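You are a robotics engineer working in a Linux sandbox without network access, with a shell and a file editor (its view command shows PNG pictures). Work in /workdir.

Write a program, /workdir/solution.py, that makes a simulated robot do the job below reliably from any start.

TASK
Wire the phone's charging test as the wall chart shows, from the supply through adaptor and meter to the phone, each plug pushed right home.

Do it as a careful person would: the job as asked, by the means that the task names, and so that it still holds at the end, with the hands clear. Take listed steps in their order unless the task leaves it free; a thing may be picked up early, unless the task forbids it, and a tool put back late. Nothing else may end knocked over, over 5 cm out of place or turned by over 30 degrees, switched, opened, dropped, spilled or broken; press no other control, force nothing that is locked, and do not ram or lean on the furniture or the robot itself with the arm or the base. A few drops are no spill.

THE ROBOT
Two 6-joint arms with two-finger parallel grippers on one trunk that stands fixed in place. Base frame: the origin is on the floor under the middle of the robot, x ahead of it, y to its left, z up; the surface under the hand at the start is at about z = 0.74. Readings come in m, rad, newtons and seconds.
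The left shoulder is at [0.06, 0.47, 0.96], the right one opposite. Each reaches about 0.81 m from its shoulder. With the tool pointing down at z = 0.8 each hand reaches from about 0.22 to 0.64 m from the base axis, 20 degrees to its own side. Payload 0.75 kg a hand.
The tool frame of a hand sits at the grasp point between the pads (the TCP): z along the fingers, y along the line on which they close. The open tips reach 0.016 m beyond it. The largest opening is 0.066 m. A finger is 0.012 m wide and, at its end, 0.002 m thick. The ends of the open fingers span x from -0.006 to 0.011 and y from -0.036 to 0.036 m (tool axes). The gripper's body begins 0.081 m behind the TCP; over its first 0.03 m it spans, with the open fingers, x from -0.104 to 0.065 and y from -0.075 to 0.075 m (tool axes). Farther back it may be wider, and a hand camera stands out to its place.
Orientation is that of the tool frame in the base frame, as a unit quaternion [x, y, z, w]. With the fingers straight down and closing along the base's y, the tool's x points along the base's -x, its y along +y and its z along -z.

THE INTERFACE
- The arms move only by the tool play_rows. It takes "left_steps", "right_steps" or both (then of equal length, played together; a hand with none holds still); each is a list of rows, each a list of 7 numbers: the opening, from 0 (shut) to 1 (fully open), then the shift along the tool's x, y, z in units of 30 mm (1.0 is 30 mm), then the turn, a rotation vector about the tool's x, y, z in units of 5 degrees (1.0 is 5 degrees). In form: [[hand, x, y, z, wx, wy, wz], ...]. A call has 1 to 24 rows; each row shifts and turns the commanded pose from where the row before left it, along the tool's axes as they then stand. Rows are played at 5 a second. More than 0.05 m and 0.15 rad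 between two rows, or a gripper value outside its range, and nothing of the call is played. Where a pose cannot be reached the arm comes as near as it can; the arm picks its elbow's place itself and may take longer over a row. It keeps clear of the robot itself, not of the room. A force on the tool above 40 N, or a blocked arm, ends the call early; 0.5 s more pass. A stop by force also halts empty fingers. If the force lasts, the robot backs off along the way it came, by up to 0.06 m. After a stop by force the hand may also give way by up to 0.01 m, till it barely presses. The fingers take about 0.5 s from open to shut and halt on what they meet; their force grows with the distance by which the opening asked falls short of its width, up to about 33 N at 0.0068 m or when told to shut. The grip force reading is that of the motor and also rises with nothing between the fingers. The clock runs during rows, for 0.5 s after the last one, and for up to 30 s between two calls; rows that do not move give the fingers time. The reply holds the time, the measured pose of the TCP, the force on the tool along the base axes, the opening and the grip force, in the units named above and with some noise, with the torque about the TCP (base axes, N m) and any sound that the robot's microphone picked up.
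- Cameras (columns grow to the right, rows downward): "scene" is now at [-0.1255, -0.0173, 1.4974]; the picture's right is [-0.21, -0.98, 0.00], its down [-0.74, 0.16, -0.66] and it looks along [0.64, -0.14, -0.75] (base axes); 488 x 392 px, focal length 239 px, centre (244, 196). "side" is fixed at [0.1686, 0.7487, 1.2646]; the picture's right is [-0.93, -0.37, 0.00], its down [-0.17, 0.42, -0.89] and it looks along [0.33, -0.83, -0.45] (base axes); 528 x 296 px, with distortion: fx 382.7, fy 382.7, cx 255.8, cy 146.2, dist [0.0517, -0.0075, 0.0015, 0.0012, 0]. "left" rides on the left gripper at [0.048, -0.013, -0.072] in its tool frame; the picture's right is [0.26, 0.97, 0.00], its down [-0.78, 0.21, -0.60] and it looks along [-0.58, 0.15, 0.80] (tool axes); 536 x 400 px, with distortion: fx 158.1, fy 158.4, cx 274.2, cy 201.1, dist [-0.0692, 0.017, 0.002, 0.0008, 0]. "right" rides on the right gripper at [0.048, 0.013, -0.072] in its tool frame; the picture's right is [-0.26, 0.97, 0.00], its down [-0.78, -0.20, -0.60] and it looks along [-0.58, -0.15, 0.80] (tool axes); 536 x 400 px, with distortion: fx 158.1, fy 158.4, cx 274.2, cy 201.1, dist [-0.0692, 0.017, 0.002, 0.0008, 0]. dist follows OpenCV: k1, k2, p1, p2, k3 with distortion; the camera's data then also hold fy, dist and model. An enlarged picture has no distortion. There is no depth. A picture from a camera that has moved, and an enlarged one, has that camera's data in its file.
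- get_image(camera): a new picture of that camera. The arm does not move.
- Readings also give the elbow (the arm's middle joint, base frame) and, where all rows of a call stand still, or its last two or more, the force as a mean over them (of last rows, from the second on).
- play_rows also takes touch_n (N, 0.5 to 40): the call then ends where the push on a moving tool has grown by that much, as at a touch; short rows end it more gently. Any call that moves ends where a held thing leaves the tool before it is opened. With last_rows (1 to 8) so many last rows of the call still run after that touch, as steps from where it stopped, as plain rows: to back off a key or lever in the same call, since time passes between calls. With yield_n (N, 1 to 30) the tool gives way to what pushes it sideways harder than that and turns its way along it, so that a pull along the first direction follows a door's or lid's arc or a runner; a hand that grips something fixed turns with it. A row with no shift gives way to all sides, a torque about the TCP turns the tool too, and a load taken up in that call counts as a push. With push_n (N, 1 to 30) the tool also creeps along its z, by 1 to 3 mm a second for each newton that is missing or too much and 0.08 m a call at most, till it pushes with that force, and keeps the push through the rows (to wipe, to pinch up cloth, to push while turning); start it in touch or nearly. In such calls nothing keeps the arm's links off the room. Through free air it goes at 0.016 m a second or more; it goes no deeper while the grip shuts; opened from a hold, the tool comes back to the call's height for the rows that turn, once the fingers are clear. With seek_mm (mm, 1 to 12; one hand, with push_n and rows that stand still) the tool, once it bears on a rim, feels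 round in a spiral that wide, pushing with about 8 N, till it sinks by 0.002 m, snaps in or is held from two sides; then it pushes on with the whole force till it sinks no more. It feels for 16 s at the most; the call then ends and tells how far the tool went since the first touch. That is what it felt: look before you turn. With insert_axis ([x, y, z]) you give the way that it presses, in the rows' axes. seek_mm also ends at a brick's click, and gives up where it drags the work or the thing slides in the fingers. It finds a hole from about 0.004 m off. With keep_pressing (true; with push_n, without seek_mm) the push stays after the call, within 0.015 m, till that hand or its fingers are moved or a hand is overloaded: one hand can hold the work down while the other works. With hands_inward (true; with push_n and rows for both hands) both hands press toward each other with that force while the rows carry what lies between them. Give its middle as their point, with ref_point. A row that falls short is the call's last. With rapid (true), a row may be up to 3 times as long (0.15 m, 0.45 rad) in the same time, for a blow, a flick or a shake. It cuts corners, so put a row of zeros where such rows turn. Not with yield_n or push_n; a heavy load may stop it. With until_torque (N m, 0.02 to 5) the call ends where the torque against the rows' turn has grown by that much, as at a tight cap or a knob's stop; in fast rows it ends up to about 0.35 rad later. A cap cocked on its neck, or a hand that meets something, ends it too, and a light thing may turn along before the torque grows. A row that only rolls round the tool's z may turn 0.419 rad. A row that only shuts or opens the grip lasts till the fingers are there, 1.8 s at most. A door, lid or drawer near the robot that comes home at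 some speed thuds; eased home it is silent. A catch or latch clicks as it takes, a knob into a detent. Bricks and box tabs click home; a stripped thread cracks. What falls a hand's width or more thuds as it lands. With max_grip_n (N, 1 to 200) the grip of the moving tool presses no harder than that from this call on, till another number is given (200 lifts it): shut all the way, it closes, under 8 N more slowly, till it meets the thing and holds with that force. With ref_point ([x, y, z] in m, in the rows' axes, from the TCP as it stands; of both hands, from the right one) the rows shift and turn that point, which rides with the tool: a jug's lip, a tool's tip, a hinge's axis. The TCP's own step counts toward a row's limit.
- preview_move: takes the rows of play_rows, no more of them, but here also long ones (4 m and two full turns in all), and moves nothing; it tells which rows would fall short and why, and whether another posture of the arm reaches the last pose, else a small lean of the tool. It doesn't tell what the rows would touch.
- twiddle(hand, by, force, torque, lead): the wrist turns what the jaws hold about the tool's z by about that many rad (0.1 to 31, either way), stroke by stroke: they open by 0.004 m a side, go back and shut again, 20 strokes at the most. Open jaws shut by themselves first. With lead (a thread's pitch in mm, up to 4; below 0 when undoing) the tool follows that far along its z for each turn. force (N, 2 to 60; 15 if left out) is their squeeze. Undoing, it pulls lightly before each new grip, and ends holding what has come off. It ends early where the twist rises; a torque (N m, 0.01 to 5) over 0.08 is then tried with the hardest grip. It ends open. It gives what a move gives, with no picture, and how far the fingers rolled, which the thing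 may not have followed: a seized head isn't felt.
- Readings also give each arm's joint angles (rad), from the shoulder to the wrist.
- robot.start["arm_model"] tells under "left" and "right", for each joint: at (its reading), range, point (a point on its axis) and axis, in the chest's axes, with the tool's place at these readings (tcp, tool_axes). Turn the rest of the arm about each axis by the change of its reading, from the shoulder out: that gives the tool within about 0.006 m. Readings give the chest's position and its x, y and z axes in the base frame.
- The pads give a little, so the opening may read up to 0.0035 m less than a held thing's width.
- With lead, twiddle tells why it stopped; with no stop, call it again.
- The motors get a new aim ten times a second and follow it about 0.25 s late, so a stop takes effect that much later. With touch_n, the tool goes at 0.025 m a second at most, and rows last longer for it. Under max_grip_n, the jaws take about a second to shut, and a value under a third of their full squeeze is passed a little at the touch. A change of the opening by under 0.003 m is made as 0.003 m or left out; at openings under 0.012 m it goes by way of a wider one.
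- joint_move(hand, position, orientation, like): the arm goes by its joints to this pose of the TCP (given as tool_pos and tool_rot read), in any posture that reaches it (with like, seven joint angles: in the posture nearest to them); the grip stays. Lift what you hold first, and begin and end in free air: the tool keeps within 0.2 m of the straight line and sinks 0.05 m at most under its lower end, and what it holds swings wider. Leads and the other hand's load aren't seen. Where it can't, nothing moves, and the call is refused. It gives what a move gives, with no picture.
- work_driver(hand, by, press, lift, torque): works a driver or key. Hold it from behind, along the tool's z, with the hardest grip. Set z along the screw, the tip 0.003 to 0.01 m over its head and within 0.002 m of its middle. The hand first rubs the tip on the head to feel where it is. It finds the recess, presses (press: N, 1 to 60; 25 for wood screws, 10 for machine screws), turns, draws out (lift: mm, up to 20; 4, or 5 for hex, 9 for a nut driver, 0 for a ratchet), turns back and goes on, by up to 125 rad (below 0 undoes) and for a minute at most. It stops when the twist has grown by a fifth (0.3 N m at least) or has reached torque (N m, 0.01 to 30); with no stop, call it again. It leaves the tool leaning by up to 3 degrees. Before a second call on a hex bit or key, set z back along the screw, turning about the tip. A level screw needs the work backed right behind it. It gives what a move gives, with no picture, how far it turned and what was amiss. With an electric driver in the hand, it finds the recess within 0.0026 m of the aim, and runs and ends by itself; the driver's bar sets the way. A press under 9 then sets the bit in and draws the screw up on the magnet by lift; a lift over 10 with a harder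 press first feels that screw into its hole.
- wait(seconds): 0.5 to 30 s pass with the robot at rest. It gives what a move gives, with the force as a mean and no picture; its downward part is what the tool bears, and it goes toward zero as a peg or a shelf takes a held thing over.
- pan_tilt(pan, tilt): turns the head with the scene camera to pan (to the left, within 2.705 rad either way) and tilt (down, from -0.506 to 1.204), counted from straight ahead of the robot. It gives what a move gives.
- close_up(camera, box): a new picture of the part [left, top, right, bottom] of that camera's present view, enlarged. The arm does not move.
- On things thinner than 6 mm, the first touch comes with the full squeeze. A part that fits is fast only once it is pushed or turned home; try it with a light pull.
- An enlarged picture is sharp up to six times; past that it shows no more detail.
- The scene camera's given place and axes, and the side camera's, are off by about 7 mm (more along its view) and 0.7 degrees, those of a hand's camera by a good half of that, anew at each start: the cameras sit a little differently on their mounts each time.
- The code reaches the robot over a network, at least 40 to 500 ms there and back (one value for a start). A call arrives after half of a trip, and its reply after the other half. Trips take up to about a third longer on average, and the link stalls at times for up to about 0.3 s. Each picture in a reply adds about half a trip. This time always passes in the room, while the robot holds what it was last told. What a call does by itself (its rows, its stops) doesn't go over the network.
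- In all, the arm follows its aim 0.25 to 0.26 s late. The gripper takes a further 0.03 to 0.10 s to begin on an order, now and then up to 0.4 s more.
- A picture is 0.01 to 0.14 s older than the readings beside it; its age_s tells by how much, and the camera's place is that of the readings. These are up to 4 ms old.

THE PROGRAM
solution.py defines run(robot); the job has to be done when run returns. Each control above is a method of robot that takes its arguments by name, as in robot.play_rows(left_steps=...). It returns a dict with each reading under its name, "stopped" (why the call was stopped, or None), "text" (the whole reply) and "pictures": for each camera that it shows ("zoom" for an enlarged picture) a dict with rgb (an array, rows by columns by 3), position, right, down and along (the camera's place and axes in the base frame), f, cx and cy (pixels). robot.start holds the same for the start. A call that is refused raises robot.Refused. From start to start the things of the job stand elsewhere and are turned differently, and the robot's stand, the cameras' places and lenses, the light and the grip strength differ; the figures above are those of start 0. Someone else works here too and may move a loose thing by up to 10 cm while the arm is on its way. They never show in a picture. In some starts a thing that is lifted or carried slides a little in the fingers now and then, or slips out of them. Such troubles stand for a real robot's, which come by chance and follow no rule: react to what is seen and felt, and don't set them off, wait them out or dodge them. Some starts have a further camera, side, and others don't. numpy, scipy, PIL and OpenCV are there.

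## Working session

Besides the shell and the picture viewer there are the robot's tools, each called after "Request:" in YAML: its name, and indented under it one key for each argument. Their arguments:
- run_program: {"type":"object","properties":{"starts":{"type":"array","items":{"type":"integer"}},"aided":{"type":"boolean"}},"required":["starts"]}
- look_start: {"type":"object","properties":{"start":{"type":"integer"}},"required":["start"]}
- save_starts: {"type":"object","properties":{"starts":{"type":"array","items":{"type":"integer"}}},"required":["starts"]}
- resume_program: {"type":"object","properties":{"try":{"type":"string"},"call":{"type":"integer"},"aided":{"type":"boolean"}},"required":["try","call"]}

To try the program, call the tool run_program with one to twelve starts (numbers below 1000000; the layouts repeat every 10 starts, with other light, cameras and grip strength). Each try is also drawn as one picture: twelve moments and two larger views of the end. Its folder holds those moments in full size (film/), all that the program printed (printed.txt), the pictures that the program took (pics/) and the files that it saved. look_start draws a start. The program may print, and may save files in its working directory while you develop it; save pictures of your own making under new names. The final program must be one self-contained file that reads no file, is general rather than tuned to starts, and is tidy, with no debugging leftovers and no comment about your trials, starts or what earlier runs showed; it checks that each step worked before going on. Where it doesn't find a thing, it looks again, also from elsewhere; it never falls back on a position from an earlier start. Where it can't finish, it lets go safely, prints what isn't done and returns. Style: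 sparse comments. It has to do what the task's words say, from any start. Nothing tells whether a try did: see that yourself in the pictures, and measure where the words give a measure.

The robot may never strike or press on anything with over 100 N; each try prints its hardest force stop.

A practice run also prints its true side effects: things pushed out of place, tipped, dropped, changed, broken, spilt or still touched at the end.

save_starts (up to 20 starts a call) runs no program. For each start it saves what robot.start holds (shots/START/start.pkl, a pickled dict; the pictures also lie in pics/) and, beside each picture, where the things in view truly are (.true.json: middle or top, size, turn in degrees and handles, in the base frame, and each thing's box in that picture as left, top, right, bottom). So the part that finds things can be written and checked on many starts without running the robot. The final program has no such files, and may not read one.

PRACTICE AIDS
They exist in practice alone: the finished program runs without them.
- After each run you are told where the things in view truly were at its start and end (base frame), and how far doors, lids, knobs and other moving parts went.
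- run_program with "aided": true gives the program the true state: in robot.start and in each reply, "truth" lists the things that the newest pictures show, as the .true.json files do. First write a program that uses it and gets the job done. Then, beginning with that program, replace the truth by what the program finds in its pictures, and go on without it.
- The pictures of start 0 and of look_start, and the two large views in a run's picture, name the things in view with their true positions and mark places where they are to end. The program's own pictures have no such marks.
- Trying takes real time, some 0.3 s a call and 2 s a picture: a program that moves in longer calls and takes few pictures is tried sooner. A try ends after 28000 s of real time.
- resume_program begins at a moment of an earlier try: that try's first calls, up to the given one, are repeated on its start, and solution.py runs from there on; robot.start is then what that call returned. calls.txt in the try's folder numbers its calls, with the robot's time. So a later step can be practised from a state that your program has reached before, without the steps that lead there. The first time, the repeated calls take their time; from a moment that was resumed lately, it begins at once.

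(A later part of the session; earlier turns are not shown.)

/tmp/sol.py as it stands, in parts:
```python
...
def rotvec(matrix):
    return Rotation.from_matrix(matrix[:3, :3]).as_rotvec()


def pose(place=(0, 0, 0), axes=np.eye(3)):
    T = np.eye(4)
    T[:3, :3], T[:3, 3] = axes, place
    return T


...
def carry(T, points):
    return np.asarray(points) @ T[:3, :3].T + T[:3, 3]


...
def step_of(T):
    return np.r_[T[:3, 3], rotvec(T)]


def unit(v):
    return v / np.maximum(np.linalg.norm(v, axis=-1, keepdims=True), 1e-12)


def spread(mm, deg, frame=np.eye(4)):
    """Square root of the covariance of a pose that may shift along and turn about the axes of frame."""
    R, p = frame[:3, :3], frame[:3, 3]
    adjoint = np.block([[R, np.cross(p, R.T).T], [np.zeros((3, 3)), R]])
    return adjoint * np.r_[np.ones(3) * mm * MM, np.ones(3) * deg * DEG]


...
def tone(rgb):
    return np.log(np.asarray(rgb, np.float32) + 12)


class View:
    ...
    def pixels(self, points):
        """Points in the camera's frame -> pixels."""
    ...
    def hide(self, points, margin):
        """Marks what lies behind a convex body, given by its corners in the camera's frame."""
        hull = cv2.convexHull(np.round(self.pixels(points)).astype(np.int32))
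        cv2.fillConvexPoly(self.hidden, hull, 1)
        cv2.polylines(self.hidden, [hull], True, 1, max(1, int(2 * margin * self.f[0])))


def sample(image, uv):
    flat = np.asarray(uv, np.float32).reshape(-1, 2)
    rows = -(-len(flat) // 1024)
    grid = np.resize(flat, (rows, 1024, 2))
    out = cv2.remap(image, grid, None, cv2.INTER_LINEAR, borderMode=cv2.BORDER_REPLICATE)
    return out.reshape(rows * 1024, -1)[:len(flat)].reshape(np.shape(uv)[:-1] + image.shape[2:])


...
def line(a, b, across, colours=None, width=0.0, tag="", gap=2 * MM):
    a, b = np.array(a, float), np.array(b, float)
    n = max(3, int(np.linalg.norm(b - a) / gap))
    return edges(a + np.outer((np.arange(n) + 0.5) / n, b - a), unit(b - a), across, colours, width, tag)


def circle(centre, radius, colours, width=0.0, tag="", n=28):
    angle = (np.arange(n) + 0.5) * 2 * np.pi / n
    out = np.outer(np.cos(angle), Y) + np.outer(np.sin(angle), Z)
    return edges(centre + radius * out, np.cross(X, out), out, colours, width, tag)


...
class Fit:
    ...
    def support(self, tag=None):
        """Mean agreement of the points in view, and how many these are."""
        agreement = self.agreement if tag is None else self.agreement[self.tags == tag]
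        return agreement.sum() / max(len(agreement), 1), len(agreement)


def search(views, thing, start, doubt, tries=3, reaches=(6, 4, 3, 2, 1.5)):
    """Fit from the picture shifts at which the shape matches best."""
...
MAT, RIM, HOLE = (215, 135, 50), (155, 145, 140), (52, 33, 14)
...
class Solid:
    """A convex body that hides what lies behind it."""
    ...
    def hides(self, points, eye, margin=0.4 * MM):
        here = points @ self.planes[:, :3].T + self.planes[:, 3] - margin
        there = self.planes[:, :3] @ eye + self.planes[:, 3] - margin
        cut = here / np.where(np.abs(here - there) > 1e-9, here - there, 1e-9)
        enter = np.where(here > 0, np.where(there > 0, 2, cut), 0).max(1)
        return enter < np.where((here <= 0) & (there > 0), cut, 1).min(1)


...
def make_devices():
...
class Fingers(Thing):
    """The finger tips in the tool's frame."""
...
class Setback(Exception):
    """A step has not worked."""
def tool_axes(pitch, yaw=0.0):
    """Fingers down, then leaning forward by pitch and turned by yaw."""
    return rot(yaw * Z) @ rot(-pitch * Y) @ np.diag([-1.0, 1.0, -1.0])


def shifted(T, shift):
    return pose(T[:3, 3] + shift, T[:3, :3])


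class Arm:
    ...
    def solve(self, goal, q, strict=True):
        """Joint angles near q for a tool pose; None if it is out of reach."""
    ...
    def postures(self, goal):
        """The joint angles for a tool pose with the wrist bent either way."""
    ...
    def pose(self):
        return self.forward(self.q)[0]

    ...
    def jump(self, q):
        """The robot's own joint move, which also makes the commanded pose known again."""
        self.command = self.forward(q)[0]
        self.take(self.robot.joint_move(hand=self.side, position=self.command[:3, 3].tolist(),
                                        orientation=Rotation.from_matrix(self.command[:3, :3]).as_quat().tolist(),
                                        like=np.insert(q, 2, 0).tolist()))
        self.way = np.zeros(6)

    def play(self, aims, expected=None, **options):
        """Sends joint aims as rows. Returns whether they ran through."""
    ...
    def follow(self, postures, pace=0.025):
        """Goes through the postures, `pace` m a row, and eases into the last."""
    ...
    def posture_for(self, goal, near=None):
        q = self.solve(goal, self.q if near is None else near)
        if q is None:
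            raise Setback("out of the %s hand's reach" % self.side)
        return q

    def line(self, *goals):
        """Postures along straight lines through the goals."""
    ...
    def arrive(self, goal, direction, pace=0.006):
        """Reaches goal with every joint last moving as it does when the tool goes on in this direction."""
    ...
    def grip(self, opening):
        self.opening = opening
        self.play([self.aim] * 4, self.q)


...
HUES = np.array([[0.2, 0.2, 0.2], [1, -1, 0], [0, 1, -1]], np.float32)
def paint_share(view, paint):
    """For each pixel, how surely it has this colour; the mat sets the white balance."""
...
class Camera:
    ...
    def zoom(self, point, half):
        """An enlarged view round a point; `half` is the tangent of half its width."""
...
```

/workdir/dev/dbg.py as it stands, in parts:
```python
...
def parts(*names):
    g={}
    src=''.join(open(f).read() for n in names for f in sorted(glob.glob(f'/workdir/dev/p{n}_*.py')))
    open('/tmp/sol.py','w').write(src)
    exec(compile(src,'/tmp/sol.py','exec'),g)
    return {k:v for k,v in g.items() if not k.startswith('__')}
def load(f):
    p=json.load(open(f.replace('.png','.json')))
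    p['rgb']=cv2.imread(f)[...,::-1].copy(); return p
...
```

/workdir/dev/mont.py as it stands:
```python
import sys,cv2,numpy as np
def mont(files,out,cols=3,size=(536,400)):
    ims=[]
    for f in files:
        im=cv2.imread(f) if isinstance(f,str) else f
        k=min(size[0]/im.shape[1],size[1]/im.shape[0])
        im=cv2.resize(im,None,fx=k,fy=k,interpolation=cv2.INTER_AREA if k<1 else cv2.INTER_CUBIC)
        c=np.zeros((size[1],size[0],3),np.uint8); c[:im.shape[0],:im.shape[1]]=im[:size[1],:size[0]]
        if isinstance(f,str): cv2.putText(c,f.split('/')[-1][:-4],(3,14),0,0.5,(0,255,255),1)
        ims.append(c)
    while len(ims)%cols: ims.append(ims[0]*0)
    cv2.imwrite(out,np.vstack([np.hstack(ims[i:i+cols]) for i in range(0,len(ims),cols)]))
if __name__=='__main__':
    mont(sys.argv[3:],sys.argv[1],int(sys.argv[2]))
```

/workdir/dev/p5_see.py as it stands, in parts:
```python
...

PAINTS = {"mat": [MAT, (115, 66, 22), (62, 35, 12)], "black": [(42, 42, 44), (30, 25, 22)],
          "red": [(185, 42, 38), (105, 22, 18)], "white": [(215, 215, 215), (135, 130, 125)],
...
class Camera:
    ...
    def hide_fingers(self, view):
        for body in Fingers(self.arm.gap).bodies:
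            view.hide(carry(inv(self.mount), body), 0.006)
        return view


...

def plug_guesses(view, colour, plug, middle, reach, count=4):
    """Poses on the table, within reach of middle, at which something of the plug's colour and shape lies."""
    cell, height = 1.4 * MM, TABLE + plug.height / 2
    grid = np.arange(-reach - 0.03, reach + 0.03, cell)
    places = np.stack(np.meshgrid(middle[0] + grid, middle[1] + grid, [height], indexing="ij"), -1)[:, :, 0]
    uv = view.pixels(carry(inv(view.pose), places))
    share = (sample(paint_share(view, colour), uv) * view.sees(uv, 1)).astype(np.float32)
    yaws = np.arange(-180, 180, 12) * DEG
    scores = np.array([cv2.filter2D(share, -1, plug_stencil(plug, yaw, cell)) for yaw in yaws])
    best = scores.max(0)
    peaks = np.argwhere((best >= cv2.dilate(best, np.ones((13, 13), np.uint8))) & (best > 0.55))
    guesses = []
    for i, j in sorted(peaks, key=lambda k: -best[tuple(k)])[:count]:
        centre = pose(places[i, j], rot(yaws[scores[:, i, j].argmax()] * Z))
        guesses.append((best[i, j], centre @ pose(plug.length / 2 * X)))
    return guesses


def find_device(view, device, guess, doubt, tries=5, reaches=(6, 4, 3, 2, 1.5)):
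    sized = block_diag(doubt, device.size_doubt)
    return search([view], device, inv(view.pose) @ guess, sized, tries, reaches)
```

View /workdir/pics/m1.png

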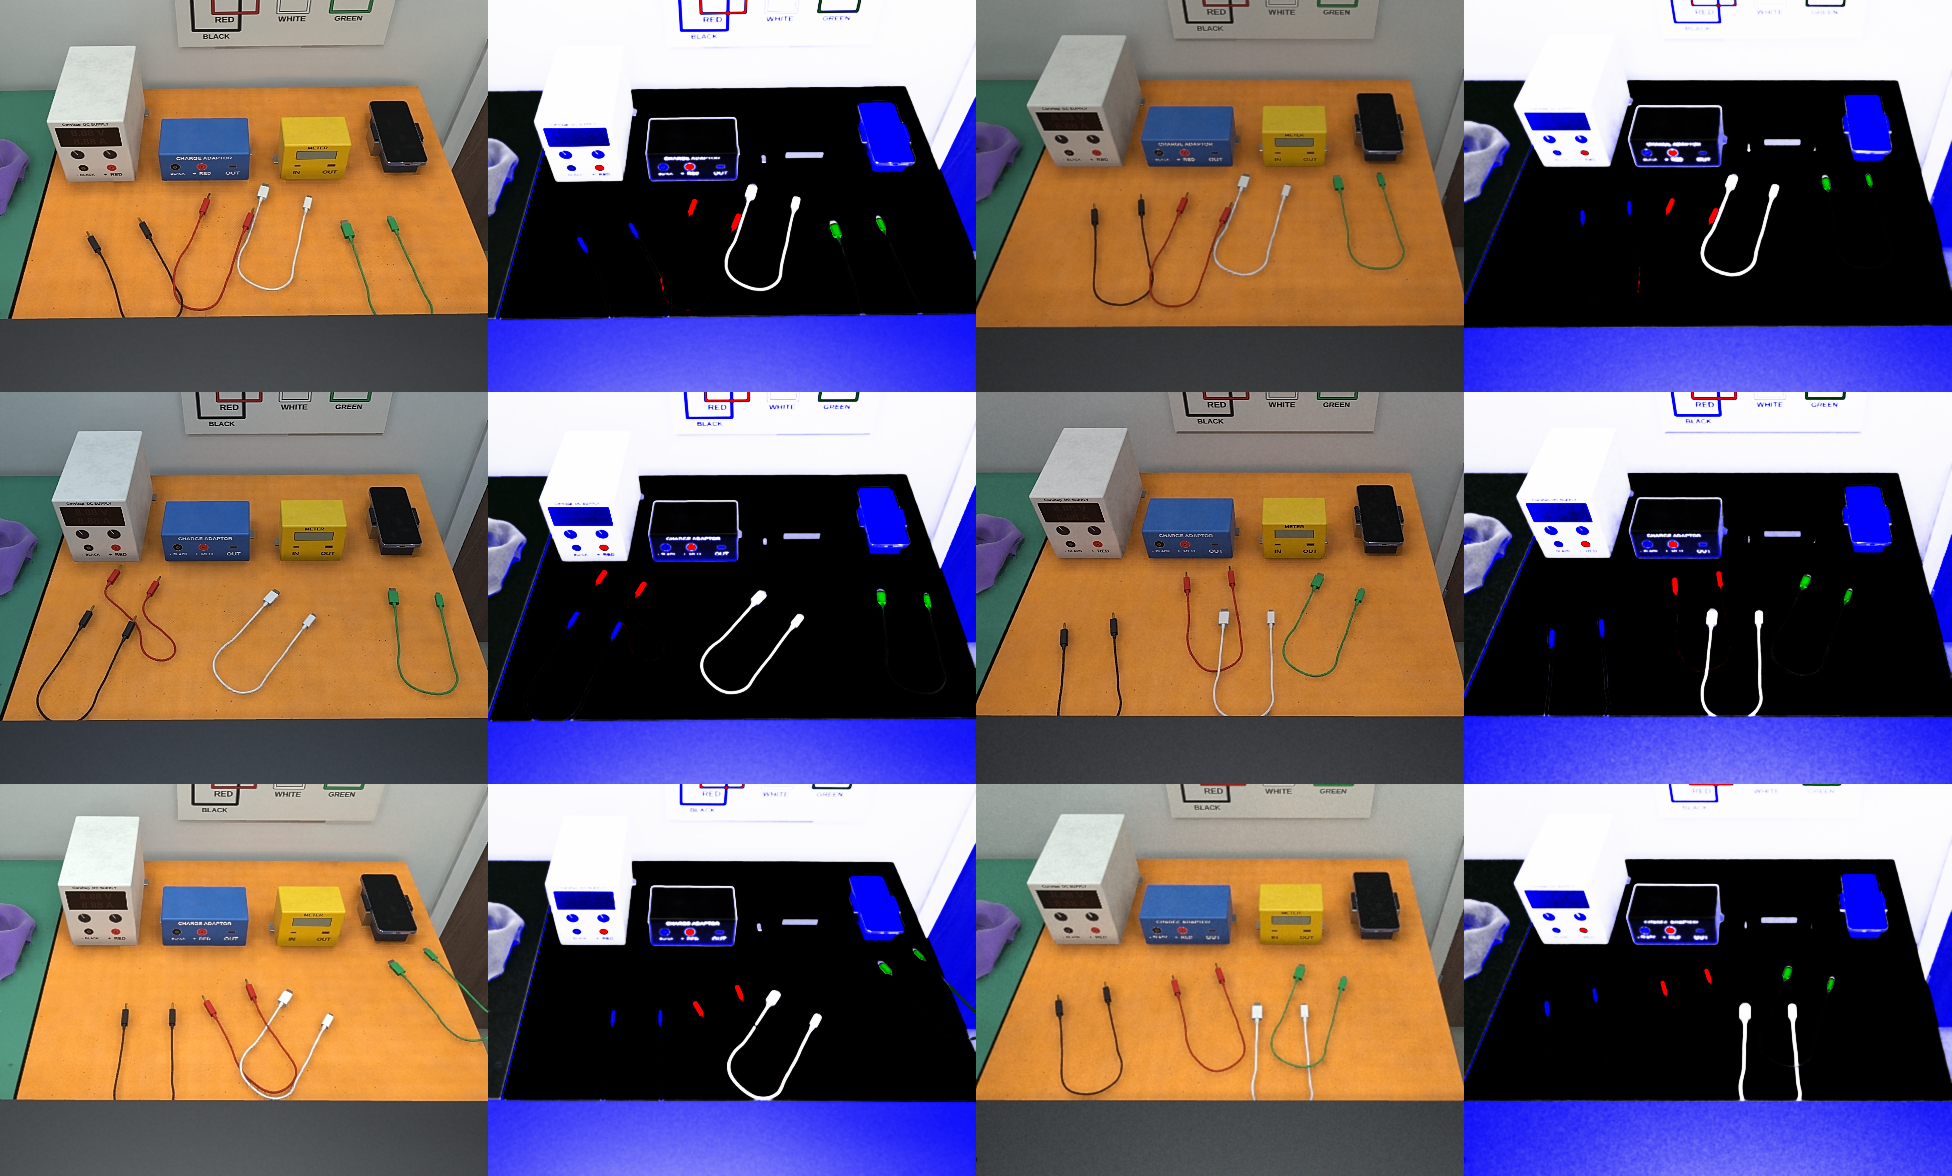

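```bash
cd /workdir; python3 - <<'E'
import sys; sys.path.insert(0,'dev')
from dbg import *
globals().update(parts(1,2,3,4,5))
acc={}
for s in range(10):
    fs=sorted(glob.glob(f'runs/003_start{s}/pics/*zoom.png')); v=View(load(fs[3]))
    hues, mat = v.tone @ HUES.T, tone(MAT) @ HUES.T
    on=np.all(np.abs(hues - mat) < (0.6, 0.22, 0.4), -1); m=np.median(v.tone[on],0)
    wb=np.exp(v.tone-m+tone(MAT))-12
    o=[np.exp(m)-12]
    for c in ('black','red','green','bench'):
        sh=paint_share(v,c); sh[:150]=0; sh[300:]=0
        if c!='bench': sh[:,:40]=0
        if c=='black': sh[:,200:]=0; sh[:190]=0
        k=cv2.erode((sh>0.3).astype(np.uint8),np.ones((3,3)))>0
        o.append(np.median(wb[k],0) if k.any() else np.zeros(3))
    print(s,*[np.round(x) for x in o])
for f,pts in (('runs/006_start0/pics/009_zoom.png',[(340,190),(290,150),(100,100)]),('runs/009_start14/pics/029_zoom.png',[(245,180),(190,60),(100,100)]),('runs/009_start14/pics/022_zoom.png',[(245,180),(160,100),(100,100)]),('runs/009_start14/pics/054_zoom.png',[(300,200),(330,120),(100,300)]),('runs/009_start14/pics/061_zoom.png',[(180,300),(240,300),(400,100)])):
    im=load(f)['rgb']; print([im[y,x].tolist() for x,y in pts])
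E
```

```text
0 [214. 135.  56.] [46. 45. 40.] [176.  49.  37.] [ 51. 145.  73.] [ 68. 124.  94.]
1 [230. 156.  70.] [49. 45. 39.] [172.  46.  34.] [ 50. 139.  70.] [ 72. 128.  97.]
2 [175. 108.  43.] [43. 40. 33.] [175.  50.  39.] [ 49. 140.  69.] [ 63. 115.  87.]
3 [207. 129.  55.] [45. 43. 39.] [178.  47.  35.] [ 47. 137.  68.] [ 65. 119.  91.]
4 [192. 125.  56.] [45. 44. 39.] [162.  45.  33.] [ 47. 139.  69.] [ 66. 121.  92.]
5 [225. 149.  62.] [49. 45. 39.] [180.  49.  36.] [ 46. 133.  65.] [ 71. 126.  96.]
6 [230. 146.  59.] [45. 41. 37.] [179.  51.  38.] [ 50. 144.  72.] [ 65. 118.  90.]
7 [188. 118.  49.] [44. 43. 38.] [172.  45.  33.] [ 50. 140.  70.] [ 63. 114.  87.]
8 [243. 160.  67.] [49. 43. 38.] [183.  50.  38.] [ 52. 136.  68.] [ 72. 127.  96.]
9 [227. 146.  60.] [42. 39. 33.] [178.  49.  36.] [ 51. 143.  71.] [ 62. 113.  86.]
[[34, 76, 43], [10, 27, 8], [84, 50, 21]]
[[32, 98, 56], [36, 119, 66], [174, 110, 44]]
[[155, 165, 163], [118, 105, 94], [184, 121, 54]]
[[53, 57, 59], [38, 24, 13], [254, 177, 77]]
[[171, 49, 45], [79, 20, 13], [175, 110, 41]]
```

```bash
cd /workdir; ls shots/1/pics shots/3/pics | grep png | tr '\n' ' '; python3 dev/mont.py pics/m1.png 3 shots/1/pics/*scene.png $(ls shots/*/pics/*side.png | head -4) runs/003_start1/pics/005_scene.png
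```

```text
000_left.png 000_right.png 000_scene.png 000_side.png 000_left.png 000_right.png 000_scene.png 000_side.png 
```

View /workdir/pics/m1.png

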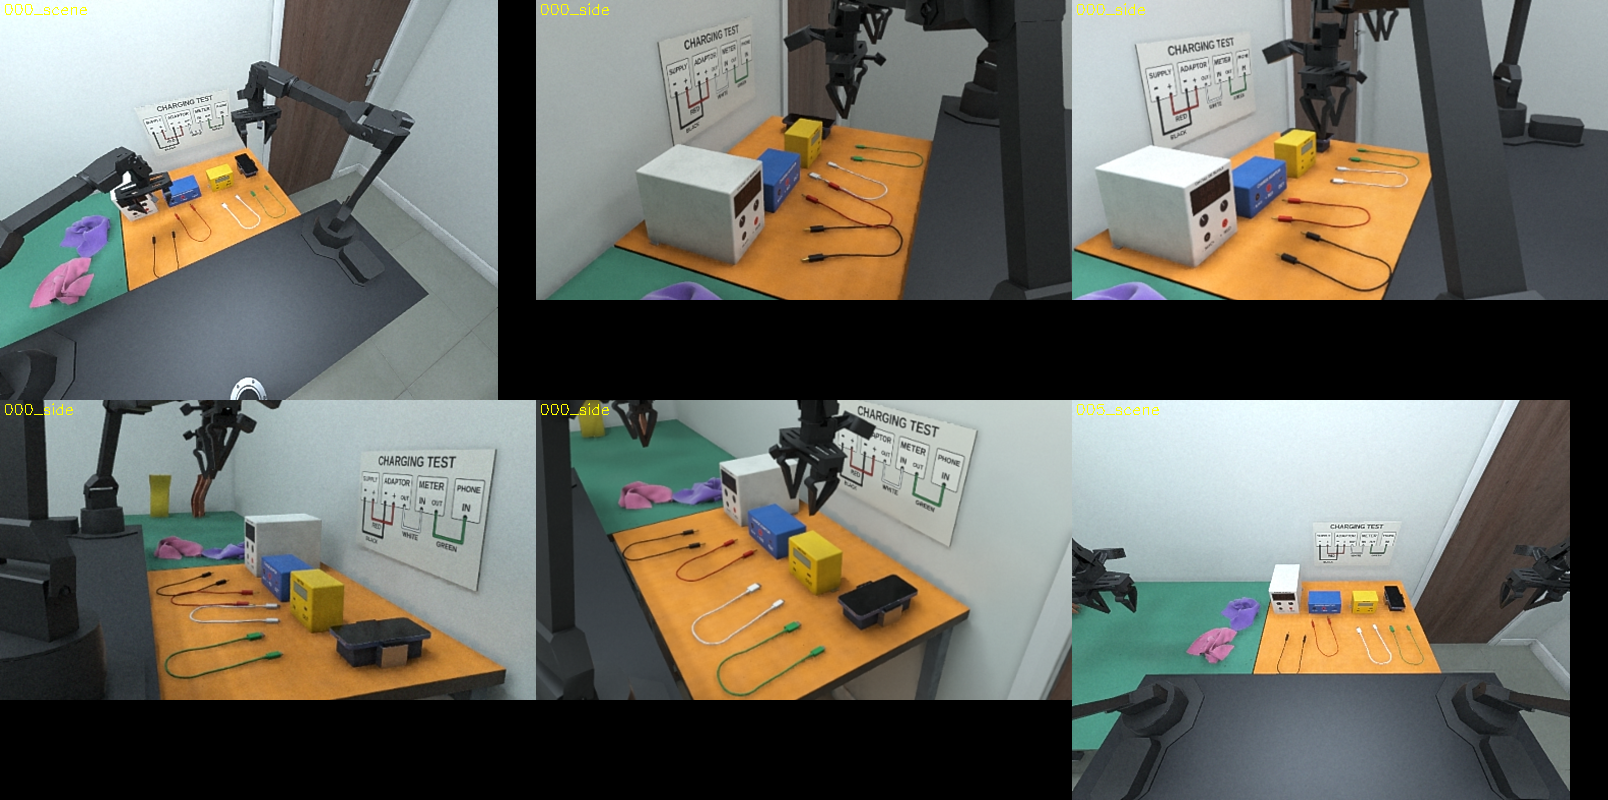

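```bash
cd /workdir; python3 - <<'E'
import sys; sys.path.insert(0,'dev')
from dbg import *
globals().update(parts(1,2,3,4,5))
fs=sorted(glob.glob('shots/*/pics/*side.png'))[:4]; print(fs)
def ray(f,u):
    v=View(load(f)); d=v.pose[:3,:3]@np.r_[(np.array(u)-v.centre)/v.f,1]; return v.pose[:3,3],d
k=536/528
obs=[('runs/003_start1/pics/005_scene.png',(244,273/1.02)),(fs[0],(396/k,140/k)),(fs[0],(369/k,290/k)),(fs[1],(358/k,178/k)),(fs[2],(160/k,290/k)),(fs[2],(148/k,170/k)),(fs[3],(75/k,135/k)),(fs[3],(148/k,295/k))]
for f,u in obs:
    o,d=ray(f,u); print(f,o,[round(o[0]+d[0]*(z-o[2])/d[2],3) for z in (0.74,0.78,0.82,0.86)])
E
```

```text
['shots/0/pics/000_side.png', 'shots/1/pics/000_side.png', 'shots/10/pics/000_side.png', 'shots/11/pics/000_side.png']
runs/003_start1/pics/005_scene.png [-0.1206 -0.0001  1.5021] [np.float64(0.215), np.float64(0.197), np.float64(0.18), np.float64(0.162)]
shots/0/pics/000_side.png [0.1686 0.7487 1.2646] [np.float64(0.179), np.float64(0.179), np.float64(0.178), np.float64(0.177)]
shots/0/pics/000_side.png [0.1686 0.7487 1.2646] [np.float64(0.175), np.float64(0.174), np.float64(0.174), np.float64(0.173)]
shots/1/pics/000_side.png [0.0901 0.6629 1.1847] [np.float64(0.2), np.float64(0.19), np.float64(0.18), np.float64(0.171)]
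shots/10/pics/000_side.png [ 0.1668 -0.8925  1.0855] [np.float64(0.182), np.float64(0.181), np.float64(0.179), np.float64(0.177)]
shots/10/pics/000_side.png [ 0.1668 -0.8925  1.0855] [np.float64(0.188), np.float64(0.185), np.float64(0.183), np.float64(0.18)]
shots/11/pics/000_side.png [ 0.1094 -0.853   1.2928] [np.float64(0.195), np.float64(0.189), np.float64(0.182), np.float64(0.176)]
shots/11/pics/000_side.png [ 0.1094 -0.853   1.2928] [np.float64(0.19), np.float64(0.184), np.float64(0.178), np.float64(0.172)]
```

```bash
cd /workdir; python3 - <<'E'
s=open('dev/p5_see.py').read()
a=s.index('PAINTS ='); b=s.index('HUES =')
s=s[:a]+'''PAINTS = {"mat": [MAT, (115, 66, 22), (62, 35, 12)], "black": [(45, 44, 40), (30, 25, 20)],
          "red": [(176, 48, 36), (100, 24, 16)], "white": [(215, 215, 215), (135, 130, 125)],
          "green": [(50, 140, 70), (34, 100, 56), (16, 50, 22)], "blue": [(55, 100, 180), BLUE],
          "yellow": [(220, 185, 30), YELLOW], "bench": [(67, 120, 92)]}
'''+s[b:]
s=s.replace("def plug_guesses(view, colour, plug, middle, reach, count=4):","def plug_guesses(view, colour, plug, middle, reach, allowed, count=4):")
s=s.replace("    best = scores.max(0)\n","    best = scores.max(0) * allowed(places)\n").replace("np.ones((13, 13), np.uint8))) & (best > 0.55))","np.ones((15, 15), np.uint8))) & (best > 0.5))")
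s=s[:s.index('def find_device')]+'''def find_device(view, device, guess, doubt, tries=5, reaches=(6, 4, 3, 2, 1.5)):
    return search([view], device, inv(view.pose) @ guess, block_diag(doubt, device.size_doubt), tries, reaches)


def heading(T):
    return np.arctan2(T[1, 0], T[0, 0])


def levelled(T, height):
    return pose((T[0, 3], T[1, 3], height), rot(heading(T) * Z))
'''
open('dev/p5_see.py','w').write(s)
E
cat > dev/p6_job.py <<'E'


# ---------------------------------------------------------------- the job

WIRING = [("black", TEST, "supply", "-"), ("black", TEST, "adaptor", "-"),
          ("red", TEST, "supply", "+"), ("red", TEST, "adaptor", "+"),
          ("white", WIDE, "adaptor", "OUT"), ("white", NARROW, "meter", "IN"),
          ("green", WIDE, "meter", "OUT"), ("green", NARROW, "phone", "IN")]
PAD = MM * np.array([3.7, 0, 15.5])
DECK_FRONT, DECK_TOP = 0.18, 0.83
HAND = np.array([(x, y, z) for x in np.linspace(-0.104, 0.065, 12) for y in np.linspace(-0.075, 0.075, 9)
                 for z in (-0.081, -0.111)] + [(0.05, y, z) for y in (-0.04, 0.04) for z in (-0.06, -0.15, -0.2)])


def hold(pitch, flip=0.0):
    """Where a plug lies in the tool's frame when it is taken with the fingers at this pitch."""
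    axes = tool_axes(pitch, flip)
    return inv(pose(-11 * MM * X - axes @ PAD, axes))


class Job:
    def __init__(self, robot):
        self.robot = robot
        self.arms = [Arm(robot, "left"), Arm(robot, "right")]
        self.cameras = {arm: Camera(robot, arm.side, arm) for arm in self.arms}
        self.scene = Camera(robot, "scene")
        self.devices = {device.name: device for device in make_devices()}

    # ---- getting ready

    def calibrate(self, arm):
        """Finds how the camera sits on the hand from where it sees the finger tips."""
        camera = self.cameras[arm]
        for place in ((0.33, 0.16), (0.30, 0.22), (0.34, 0.10), (0.28, 0.14)):
            arm.opening = 0.04
            arm.jump(arm.solve(pose((place[0], arm.sign * place[1], 0.93), tool_axes(0)), (0.8, 0.4, 1.4, 0, 1.3, 0.8)))
            arm.grip(0.04)
            view = camera.zoom(carry(arm.pose, PAD), 0.45)
            fit = search([view], Fingers(arm.gap), inv(camera.mount), spread(4, 0.4, camera.mount), 8, (12, 8, 5, 3, 2, 1.5))
            sketch("fingers", view, fit, fit.state)  #dbg
            if fit.support()[0] > 0.5:
                camera.mount = inv(fit.pose)
                break
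        arm.jump(arm.rest)

    def aim_head(self, pan, tilt):
        self.robot.pan_tilt(pan=pan, tilt=tilt)
        view = View(self.robot.get_image(camera="scene")["pictures"]["scene"])
        self.scene.mount = view.pose
        return view

    def survey(self):
        wide = self.aim_head(0.0, 0.8)
        grid = np.stack(np.meshgrid(np.arange(0.3, 0.8, 0.004), np.arange(-0.6, 0.6, 0.004), [TABLE + 0.05], indexing="ij"), -1)[:, :, 0]
        uv = wide.pixels(carry(inv(wide.pose), grid))
        middles = []
        for paint, size in (("blue", (30, 38)), ("yellow", (28, 28))):
            share = cv2.blur(sample(paint_share(wide, paint), uv), size[::-1])
            middles.append(grid[share > 0.97 * share.max()].mean(0))
        row = pose((middles[0][0], middles[0][1], TABLE)) @ pose(-0.035 * X)
        doubt = spread((20, 12, 0), (0, 0, 4))
        for name, aside in (("adaptor", 0), ("meter", -0.194), ("supply", 0.19), ("phone", -0.358)):
            device, guess = self.devices[name], row @ pose(aside * Y)
            view = self.scene.zoom(carry(guess, (0.04, 0, 0.05)), 0.19)
            loose = np.hstack([doubt, spread((4, 4, 6), 0.5, inv(guess) @ view.pose) * (name == "adaptor")])
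            fit = find_device(view, device, guess, loose, 8, (10, 8, 6, 4, 3, 2, 1.5))
            sketch(name, view, fit, (view.pose @ fit.pose)[:3, 3], guess[:3, 3], fit.size)  #dbg
            if fit.support()[0] < 0.3:
                raise Setback("the %s is not found" % name)
            device.pose = levelled(view.pose @ fit.pose, TABLE)
            if name == "adaptor":
                self.scene.mount = device.pose @ inv(fit.pose)
                row, doubt = device.pose, spread((6, 8, 1), (0.2, 0.2, 1))
            if name == "phone":
                device.width, device.length, device.stand = np.array([device.width, device.length, device.stand]) + fit.size
                device.size_doubt = np.diag([0.4, 1, 0.4]) * MM

    # ---- finding a plug on the table

    def on_open_table(self, places):
        """Leaves out the devices and what stands behind them."""
        free = places[..., 0] > DECK_FRONT + 0.03
        for device in self.devices.values():
            local = carry(inv(device.pose), places)
            free &= (local[..., 0] < (0.005 if device.name == "phone" else -0.004)) | (np.abs(local[..., 1]) > device.high[1] + 0.05)
            free &= local[..., 0] < 0.06
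        return free

    def spot(self, colour, plug, socket):
        """Looks for a loose plug with the head camera."""
        kinds = [TEST] if plug is TEST else [WIDE, NARROW]
        middle = np.array([0.36, socket[1, 3], TABLE])
        view = self.scene.zoom(middle, 0.36)
        rough = plug_guesses(view, colour, kinds[-1], middle, 0.36, self.on_open_table)
        note("rough", [(round(s, 2), G[:2, 3]) for s, G in rough])  #dbg
        found = []
        for _, near in rough[:2]:
            view = self.scene.zoom(near[:3, 3], 0.17)
            for score, guess in plug_guesses(view, colour, kinds[-1], near[:3, 3], 0.02, self.on_open_table, 1):
                fits = [Fit([view], kind, inv(view.pose) @ guess, spread((3, 3, 1), (3, 3, 8), pose(-kind.length / 2 * X)), (5, 3, 2, 1.5))
                        for kind in kinds]
                best = int(np.argmax([fit.support()[0] for fit in fits]))
                sketch("spot", view, fits[best], round(score, 2), [round(f.support()[0], 2) for f in fits], kinds[best].kind, (view.pose @ fits[best].pose)[:3, 3], heading(view.pose @ fits[best].pose) / DEG)  #dbg
                if kinds[best] is plug and fits[best].support()[0] > 0.45 and score > 0.75:
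                    found.append(levelled(view.pose @ fits[best].pose, TABLE + plug.height / 2))
        if not found:
            raise Setback("the %s %s plug is not found" % (colour, plug.kind))
        return max(found, key=lambda T: T[1, 3])

    # ---- planning

    def clearance(self, T):
        points = carry(T, np.vstack([HAND] + Fingers(0.03).bodies))
        gaps = [np.maximum(points[:, 0] - DECK_FRONT, points[:, 2] - DECK_TOP).min()]
        for device in self.devices.values():
            local = carry(inv(device.pose), points)
            gaps.append(np.maximum(device.low - local, local - device.high).max(1).min())
        return min(gaps)

    @staticmethod
    def strain(arm, q):
        """Grows near the stretched arm, the straight wrist and the joints' limits."""
        margin = np.minimum(q - arm.limits[:, 0], arm.limits[:, 1] - q)[[1, 3, 4, 5]]
        return 4 * max(0, 1.1 - q[2]) ** 2 + 30 * max(0, 0.3 - abs(q[4])) ** 2 + 5 * np.sum(np.maximum(0, 0.6 - margin) ** 2)

    def plan(self, lying, socket):
        plans = []
        for arm in self.arms:
            for pitch in (40, 45, 35, 30, 25):
                held = hold(pitch * DEG)
                grasp, home = lying @ inv(held), socket @ inv(held)
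                if self.clearance(grasp) < 5 * MM or self.clearance(home) < 3 * MM:
                    continue
                for first in arm.postures(grasp):
                    for last in arm.postures(shifted(home, 0.015 * X)):
                        cost = (abs(pitch - 40) / 40 + 0.5 * self.strain(arm, first) + self.strain(arm, last)
                                + 0.15 * abs(first[3] - last[3]) + 0.03 * abs(last[3]))
                        plans.append((cost, arm, held, first, last))
        if not plans:
            raise Setback("no way to take the plug")
        return min(plans, key=lambda plan: plan[0])[1:]

    # ---- picking up

    def pick(self, arm, colour, plug, lying, held, posture):
        camera = self.cameras[arm]
        arm.opening = plug.width + 0.016
        hover = arm.posture_for(shifted(lying @ inv(held), 0.06 * Z), posture)
        above = arm.solve(shifted(lying @ inv(held), (-0.03, 0, 0.17)), hover, strict=False)
        arm.follow([above, hover], 0.035)
        view = camera.hide_fingers(camera.zoom(lying[:3, 3], 0.6))
        fits = [search([view], plug, inv(view.pose) @ guess, np.hstack([spread((3, 3, 2), (4, 4, 8), pose(-plug.length / 2 * X)),
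                                                                        spread((0, 0, 9), 0, inv(guess) @ view.pose)[:, 2:3],
                                                                        np.r_[9 * MM * unit(carry(inv(guess), view.pose[:3, 3])), 0, 0, 0][:, None]]),
                       3, (12, 8, 5, 3, 2, 1.5))
                for _, guess in plug_guesses(view, colour, plug, lying[:3, 3], 0.035, lambda places: True, 2)]
        fit = max(fits, key=lambda fit: fit.score, default=None)
        sketch("hover", view, fit, fit and (view.pose @ fit.pose)[:3, 3] - lying[:3, 3], fit and rotvec(view.pose @ fit.pose @ inv(lying)) / DEG)  #dbg
        if fit is None or fit.support()[0] < 0.5:
            raise Setback("the plug is not where it was")
        lying = view.pose @ fit.pose
        for _ in range(3):
            arm.arrive(lying @ pose(0.014 * Z) @ inv(held), -Z, 0.015)
            view = camera.hide_fingers(camera.zoom(carry(lying, -0.015 * X), 0.42))
            fit = search([view], plug, inv(view.pose) @ lying, spread(2.5, 2.5, pose(-plug.length / 2 * X)), 4, (12, 8, 5, 3, 2, 1.5))
            lying = view.pose @ fit.pose
            off = step_of(inv(lying) @ arm.pose @ held)
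            sketch("pregrasp", view, fit, off[:3] / MM, off[3:] / DEG)  #dbg
            if fit.support()[0] < 0.5:
                raise Setback("the plug is not where it was")
            if np.abs(off[:2]).max() < 3 * MM and np.abs(off[3:]).max() < 5 * DEG:
                break
        arm.go(lying @ pose(-0.7 * MM * Z) @ inv(held), pace=0.006)
        arm.grip(0)
        note("gap", arm.gap, arm.force)  #dbg
        if abs(arm.gap + 1.1 * MM - plug.width) > 1.5 * MM:
            raise Setback("the fingers did not close on the plug")
        arm.go(shifted(arm.pose, (-0.005, 0, 0.03)), pace=0.01)
        return self.see_held(arm, plug, held, camera.zoom(carry(arm.pose, PAD), 0.4), True)

    def see_held(self, arm, plug, held, view, fresh=False):
        mount = self.cameras[arm].mount
        fingers = [Solid(body) for body in Fingers(arm.gap).bodies[:2]]
        plug.screen = lambda points: np.any([body.hides(carry(mount, points), mount[:3, 3]) for body in fingers], 0)
        about_pad = pose(-11 * MM * X)
        try:
            if fresh:
                fit = search([view], plug, inv(mount) @ held, spread((2.5, 0.5, 2), (1.5, 6, 2), about_pad), 4, (12, 8, 5, 3, 2, 1.5))
            else:
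                fit = Fit([view], plug, inv(mount) @ held, spread((1, 0.3, 0.7), (1, 2, 1), about_pad), (5, 3, 2, 1.5))
        finally:
            plug.screen = None
        change = step_of(inv(held) @ mount @ fit.pose)
        sketch("held", view, fit, change[:3] / MM, change[3:] / DEG)  #dbg
        if fit.support()[0] < 0.45:
            if not fresh:
                return self.see_held(arm, plug, held, view, True)
            raise Setback("the plug is not in the fingers")
        return mount @ fit.pose

    # ---- plugging in

    def look(self, arm, plug, held, device, label, place, mm, deg, half, centre):
        """Where the plug lies in the hand and where the device stands, from one picture."""
        camera = self.cameras[arm]
        view = camera.zoom(centre, half)
        held = self.see_held(arm, plug, held, view)
        camera.hide_fingers(view)
        for part in (plug.body, plug.sleeve, plug.cord, plug.metal):
            view.hide(carry(inv(camera.mount) @ held, part.corners), 0.004)
        doubt = spread(mm, deg, pose(device.sockets[label]))
        fit = find_device(view, device, place, doubt, 8 if mm > 4 else 3, (10, 8, 5, 3, 2, 1.5) if mm > 4 else (8, 5, 3, 2, 1.5))
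        change = step_of(inv(place @ pose(device.sockets[label])) @ view.pose @ fit.pose @ pose(device.sockets[label]))
        sketch("device", view, fit, change[:3] / MM, change[3:] / DEG, fit.support(label), fit.size / MM)  #dbg
        if fit.support()[0] < 0.3:
            raise Setback("the %s is not seen from the hand" % device.name)
        return held, view.pose @ fit.pose

    def insert(self, arm, plug, held, device, label, posture):
        place = device.pose

        def socket():
            return place @ pose(device.sockets[label])

        def tool(gap, up=0.0):
            return socket() @ pose((-plug.pin - gap, 0, up)) @ inv(held)

        lifted = arm.pose
        arm.follow(arm.line(shifted(lifted, (-0.015, 0, 0.05))) + [arm.posture_for(tool(0.04, 0.07), posture)], 0.02)
        held, place = self.look(arm, plug, held, device, label, place, 12, 3, 0.75, carry(socket(), 0.01 * Z))
        arm.go(tool(0.035))
        for gap, mm, deg in ((0.018, 3, 1.5), (0.004, 1.2, 0.7), (0.004, 1, 0.5), (0.004, 1, 0.5), (0.004, 1, 0.5)):
            arm.arrive(tool(gap), socket()[:3, 0])
            held, place = self.look(arm, plug, held, device, label, place, mm, deg, 0.55, carry(arm.pose, PAD + 0.01 * X))
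            off = step_of(inv(socket()) @ arm.pose @ held @ pose(plug.pin * X))
            note("OFF", off[:3] / MM, off[3:] / DEG)  #dbg
            if gap < 0.01 and np.abs(off[1:3]).max() < 0.4 * MM and np.abs(off[3:]).max() < 1.5 * DEG:
                break
        # experiment
        lag = arm.sag + arm.way * arm.FRICTION
        for depth in np.r_[2, plug.pin / MM + np.array([-3, 0, 3, 6, 9, 12, 15])] * MM:
            q = arm.posture_for(tool(-depth))
            arm.heard = ""
            ok = arm.play([arm.aim + (q + lag - arm.aim) * k / 3 for k in (1, 2, 3)])
            held, place = self.look(arm, plug, held, device, label, place, 1.5, 0.8, 0.55, carry(arm.pose, PAD + 0.01 * X))
            off = step_of(inv(socket()) @ arm.pose @ held)
            note("PUSH", round(depth / MM), off[:3] / MM, off[3:] / DEG, arm.force, (arm.aim - arm.q - lag) * 1000, [l for l in arm.heard.split("\n") if not l.startswith(("left", "right", "chest", "head", "clock"))])  #dbg
            if not ok:
                break
        arm.go(arm.pose)

    def let_go(self, arm):
        arm.grip(arm.gap + 0.012)
        arm.go(arm.pose @ pose((-0.005, 0, -0.03)), shifted(arm.pose, (-0.05, 0, 0.12)))
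        arm.follow([arm.rest], 0.035)

    def connect(self, colour, plug, name, label):
        device = self.devices[name]
        socket = device.pose @ pose(device.sockets[label])
        lying = self.spot(colour, plug, socket)
        arm, held, first, last = self.plan(lying, socket)
        note("plan", arm.side, np.arcsin(held[2, 0]) / DEG, first, last)  #dbg
        try:
            held = self.pick(arm, colour, plug, lying, held, first)
            self.insert(arm, plug, held, device, label, last)
        finally:
            self.let_go(arm)


def run(robot):
    robot = watch(robot)  #dbg
    job = Job(robot)
    for arm in job.arms:
        arm.jump(arm.rest)
    job.survey()
    for arm in job.arms:
        job.calibrate(arm)
    for step in WIRING:
        note("=====", step[0], step[1].kind, *step[2:])  #dbg
        try:
            job.connect(*step)
        except Setback as setback:
            print(setback)
E
cat > dev/p9_dbg.py <<'E'


import pickle as _pk, time as _time, os as _os
np.set_printoptions(precision=2, suppress=True, linewidth=200)
_S = dict(n=0, k=0, log=open("log.txt", "w") if _os.path.basename(_os.getcwd()) != "workdir" else open("/tmp/log.txt", "w"), clock=0, calls=[])


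def note(*a):
    with np.printoptions(precision=3 if any(isinstance(x, np.ndarray) and x.size and np.abs(x).max() < 0.7 for x in a) else 2):
        print("[%d %.0fs]" % (_S["n"], _S["clock"]), *[round(float(x), 4) if isinstance(x, (float, np.floating)) else tuple(round(float(y), 2) for y in x) if isinstance(x, tuple) else x for x in a], file=_S["log"], flush=True)


def sketch(name, view, fit, *a):
    _S["k"] += 1
    note("#%d" % _S["k"], name, fit and fit.support(), *a)
    im = (255 * (view.rgb[..., ::-1] / 255.0) ** 0.75).astype(np.uint8)
    im = np.ascontiguousarray(np.where(view.hidden[..., None] > 0, (im * 0.85 + np.array([30, 0, 20])).astype(np.uint8), im))
    if fit:
        for u, g in zip(np.vstack([v.pixels(at) for v, at in fit.drawn] + [np.zeros((0, 2))]), fit.agreement):
            if np.abs(u).max() < 3000:
                cv2.circle(im, (int(u[0] * 8), int(u[1] * 8)), 6, (255, 255, 0) if g > 0.35 else (255, 0, 255), -1, cv2.LINE_AA, 3)
    cv2.imwrite("s%03d_%s.jpg" % (_S["k"], name), im, [cv2.IMWRITE_JPEG_QUALITY, 88])


class watch:
    def __init__(self, robot):
        self._r, self.start, self.Refused = robot, robot.start, robot.Refused

    def __getattr__(self, name):
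        def call(**kw):
            r = getattr(self._r, name)(**kw)
            _S["n"] += 1
            _S["clock"] = r.get("clock", _S["clock"])
            extra = [l for l in r["text"].split("\n") if l and not l.startswith(("left", "right", "chest", "head", "clock"))]
            if extra and name in ("play_rows", "joint_move", "wait"):
                note("TEXT", extra)
            return r
        return call
E
cat > dev/build.sh <<'E'
#!/bin/bash
cd /workdir
if [ "$1" = final ]; then cat dev/p[1-8]_*.py | grep -v '#dbg' > solution.py; else cat dev/p[1-9]_*.py > solution.py; fi
python3 -m py_compile solution.py && wc -l solution.py
E
chmod +x dev/build.sh; dev/build.sh
```

```text
1085 solution.py
```

Request:
run_program:
  starts: [11]

```text
start 11: the program crashed; ended at 8 s after 6 calls; force stops 0; side effects: none; picture: runs/011_start11/film.png
truly, at the start (base frame, m): black lead middle [0.273, 0.124, 0.743]; black test plug middle [0.392, 0.148, 0.745], turned -98.0 degrees; black test plug middle [0.381, 0.069, 0.745], turned -98.0 degrees; red lead middle [0.361, -0.029, 0.743]; red test plug middle [0.464, 0.036, 0.745], turned -76.0 degrees; red test plug middle [0.483, -0.041, 0.745], turned -76.0 degrees; white lead middle [0.325, -0.245, 0.742]; white wide plug middle [0.424, -0.179, 0.744], turned -76.0 degrees; white narrow plug middle [0.443, -0.257, 0.744], turned -76.0 degrees; green lead middle [0.322, -0.383, 0.742]; green wide plug middle [0.43, -0.335, 0.744], turned -85.0 degrees; green narrow plug middle [0.436, -0.414, 0.744], turned -85.0 degrees
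truly, at the end (base frame, m): black lead middle [0.273, 0.124, 0.743]; black test plug middle [0.392, 0.148, 0.745], turned -98.0 degrees; black test plug middle [0.381, 0.069, 0.745], turned -98.0 degrees; red lead middle [0.361, -0.029, 0.743]; red test plug middle [0.464, 0.036, 0.745], turned -76.0 degrees; red test plug middle [0.483, -0.041, 0.745], turned -76.0 degrees; white lead middle [0.325, -0.245, 0.742]; white wide plug middle [0.424, -0.179, 0.744], turned -76.0 degrees; white narrow plug middle [0.443, -0.257, 0.744], turned -76.0 degrees; green lead middle [0.322, -0.383, 0.742]; green wide plug middle [0.43, -0.335, 0.744], turned -85.0 degrees; green narrow plug middle [0.436, -0.414, 0.744], turned -85.0 degrees; pink polishing cloth middle [0.34, 0.456, 0.758], its own corners [[0.343, 0.375, 0.741], [0.279, 0.469, 0.741], [0.308, 0.567, 0.752], [0.385, 0.403, 0.741]], 38% lying open
Traceback (most recent call last):
  File "solution.py", line 1039, in run
    job.survey()
    ~~~~~~~~~~^^
  File "solution.py", line 833, in survey
    raise Setback("the %s is not found" % name)
<run_path>.Setback: the meter is not found
```

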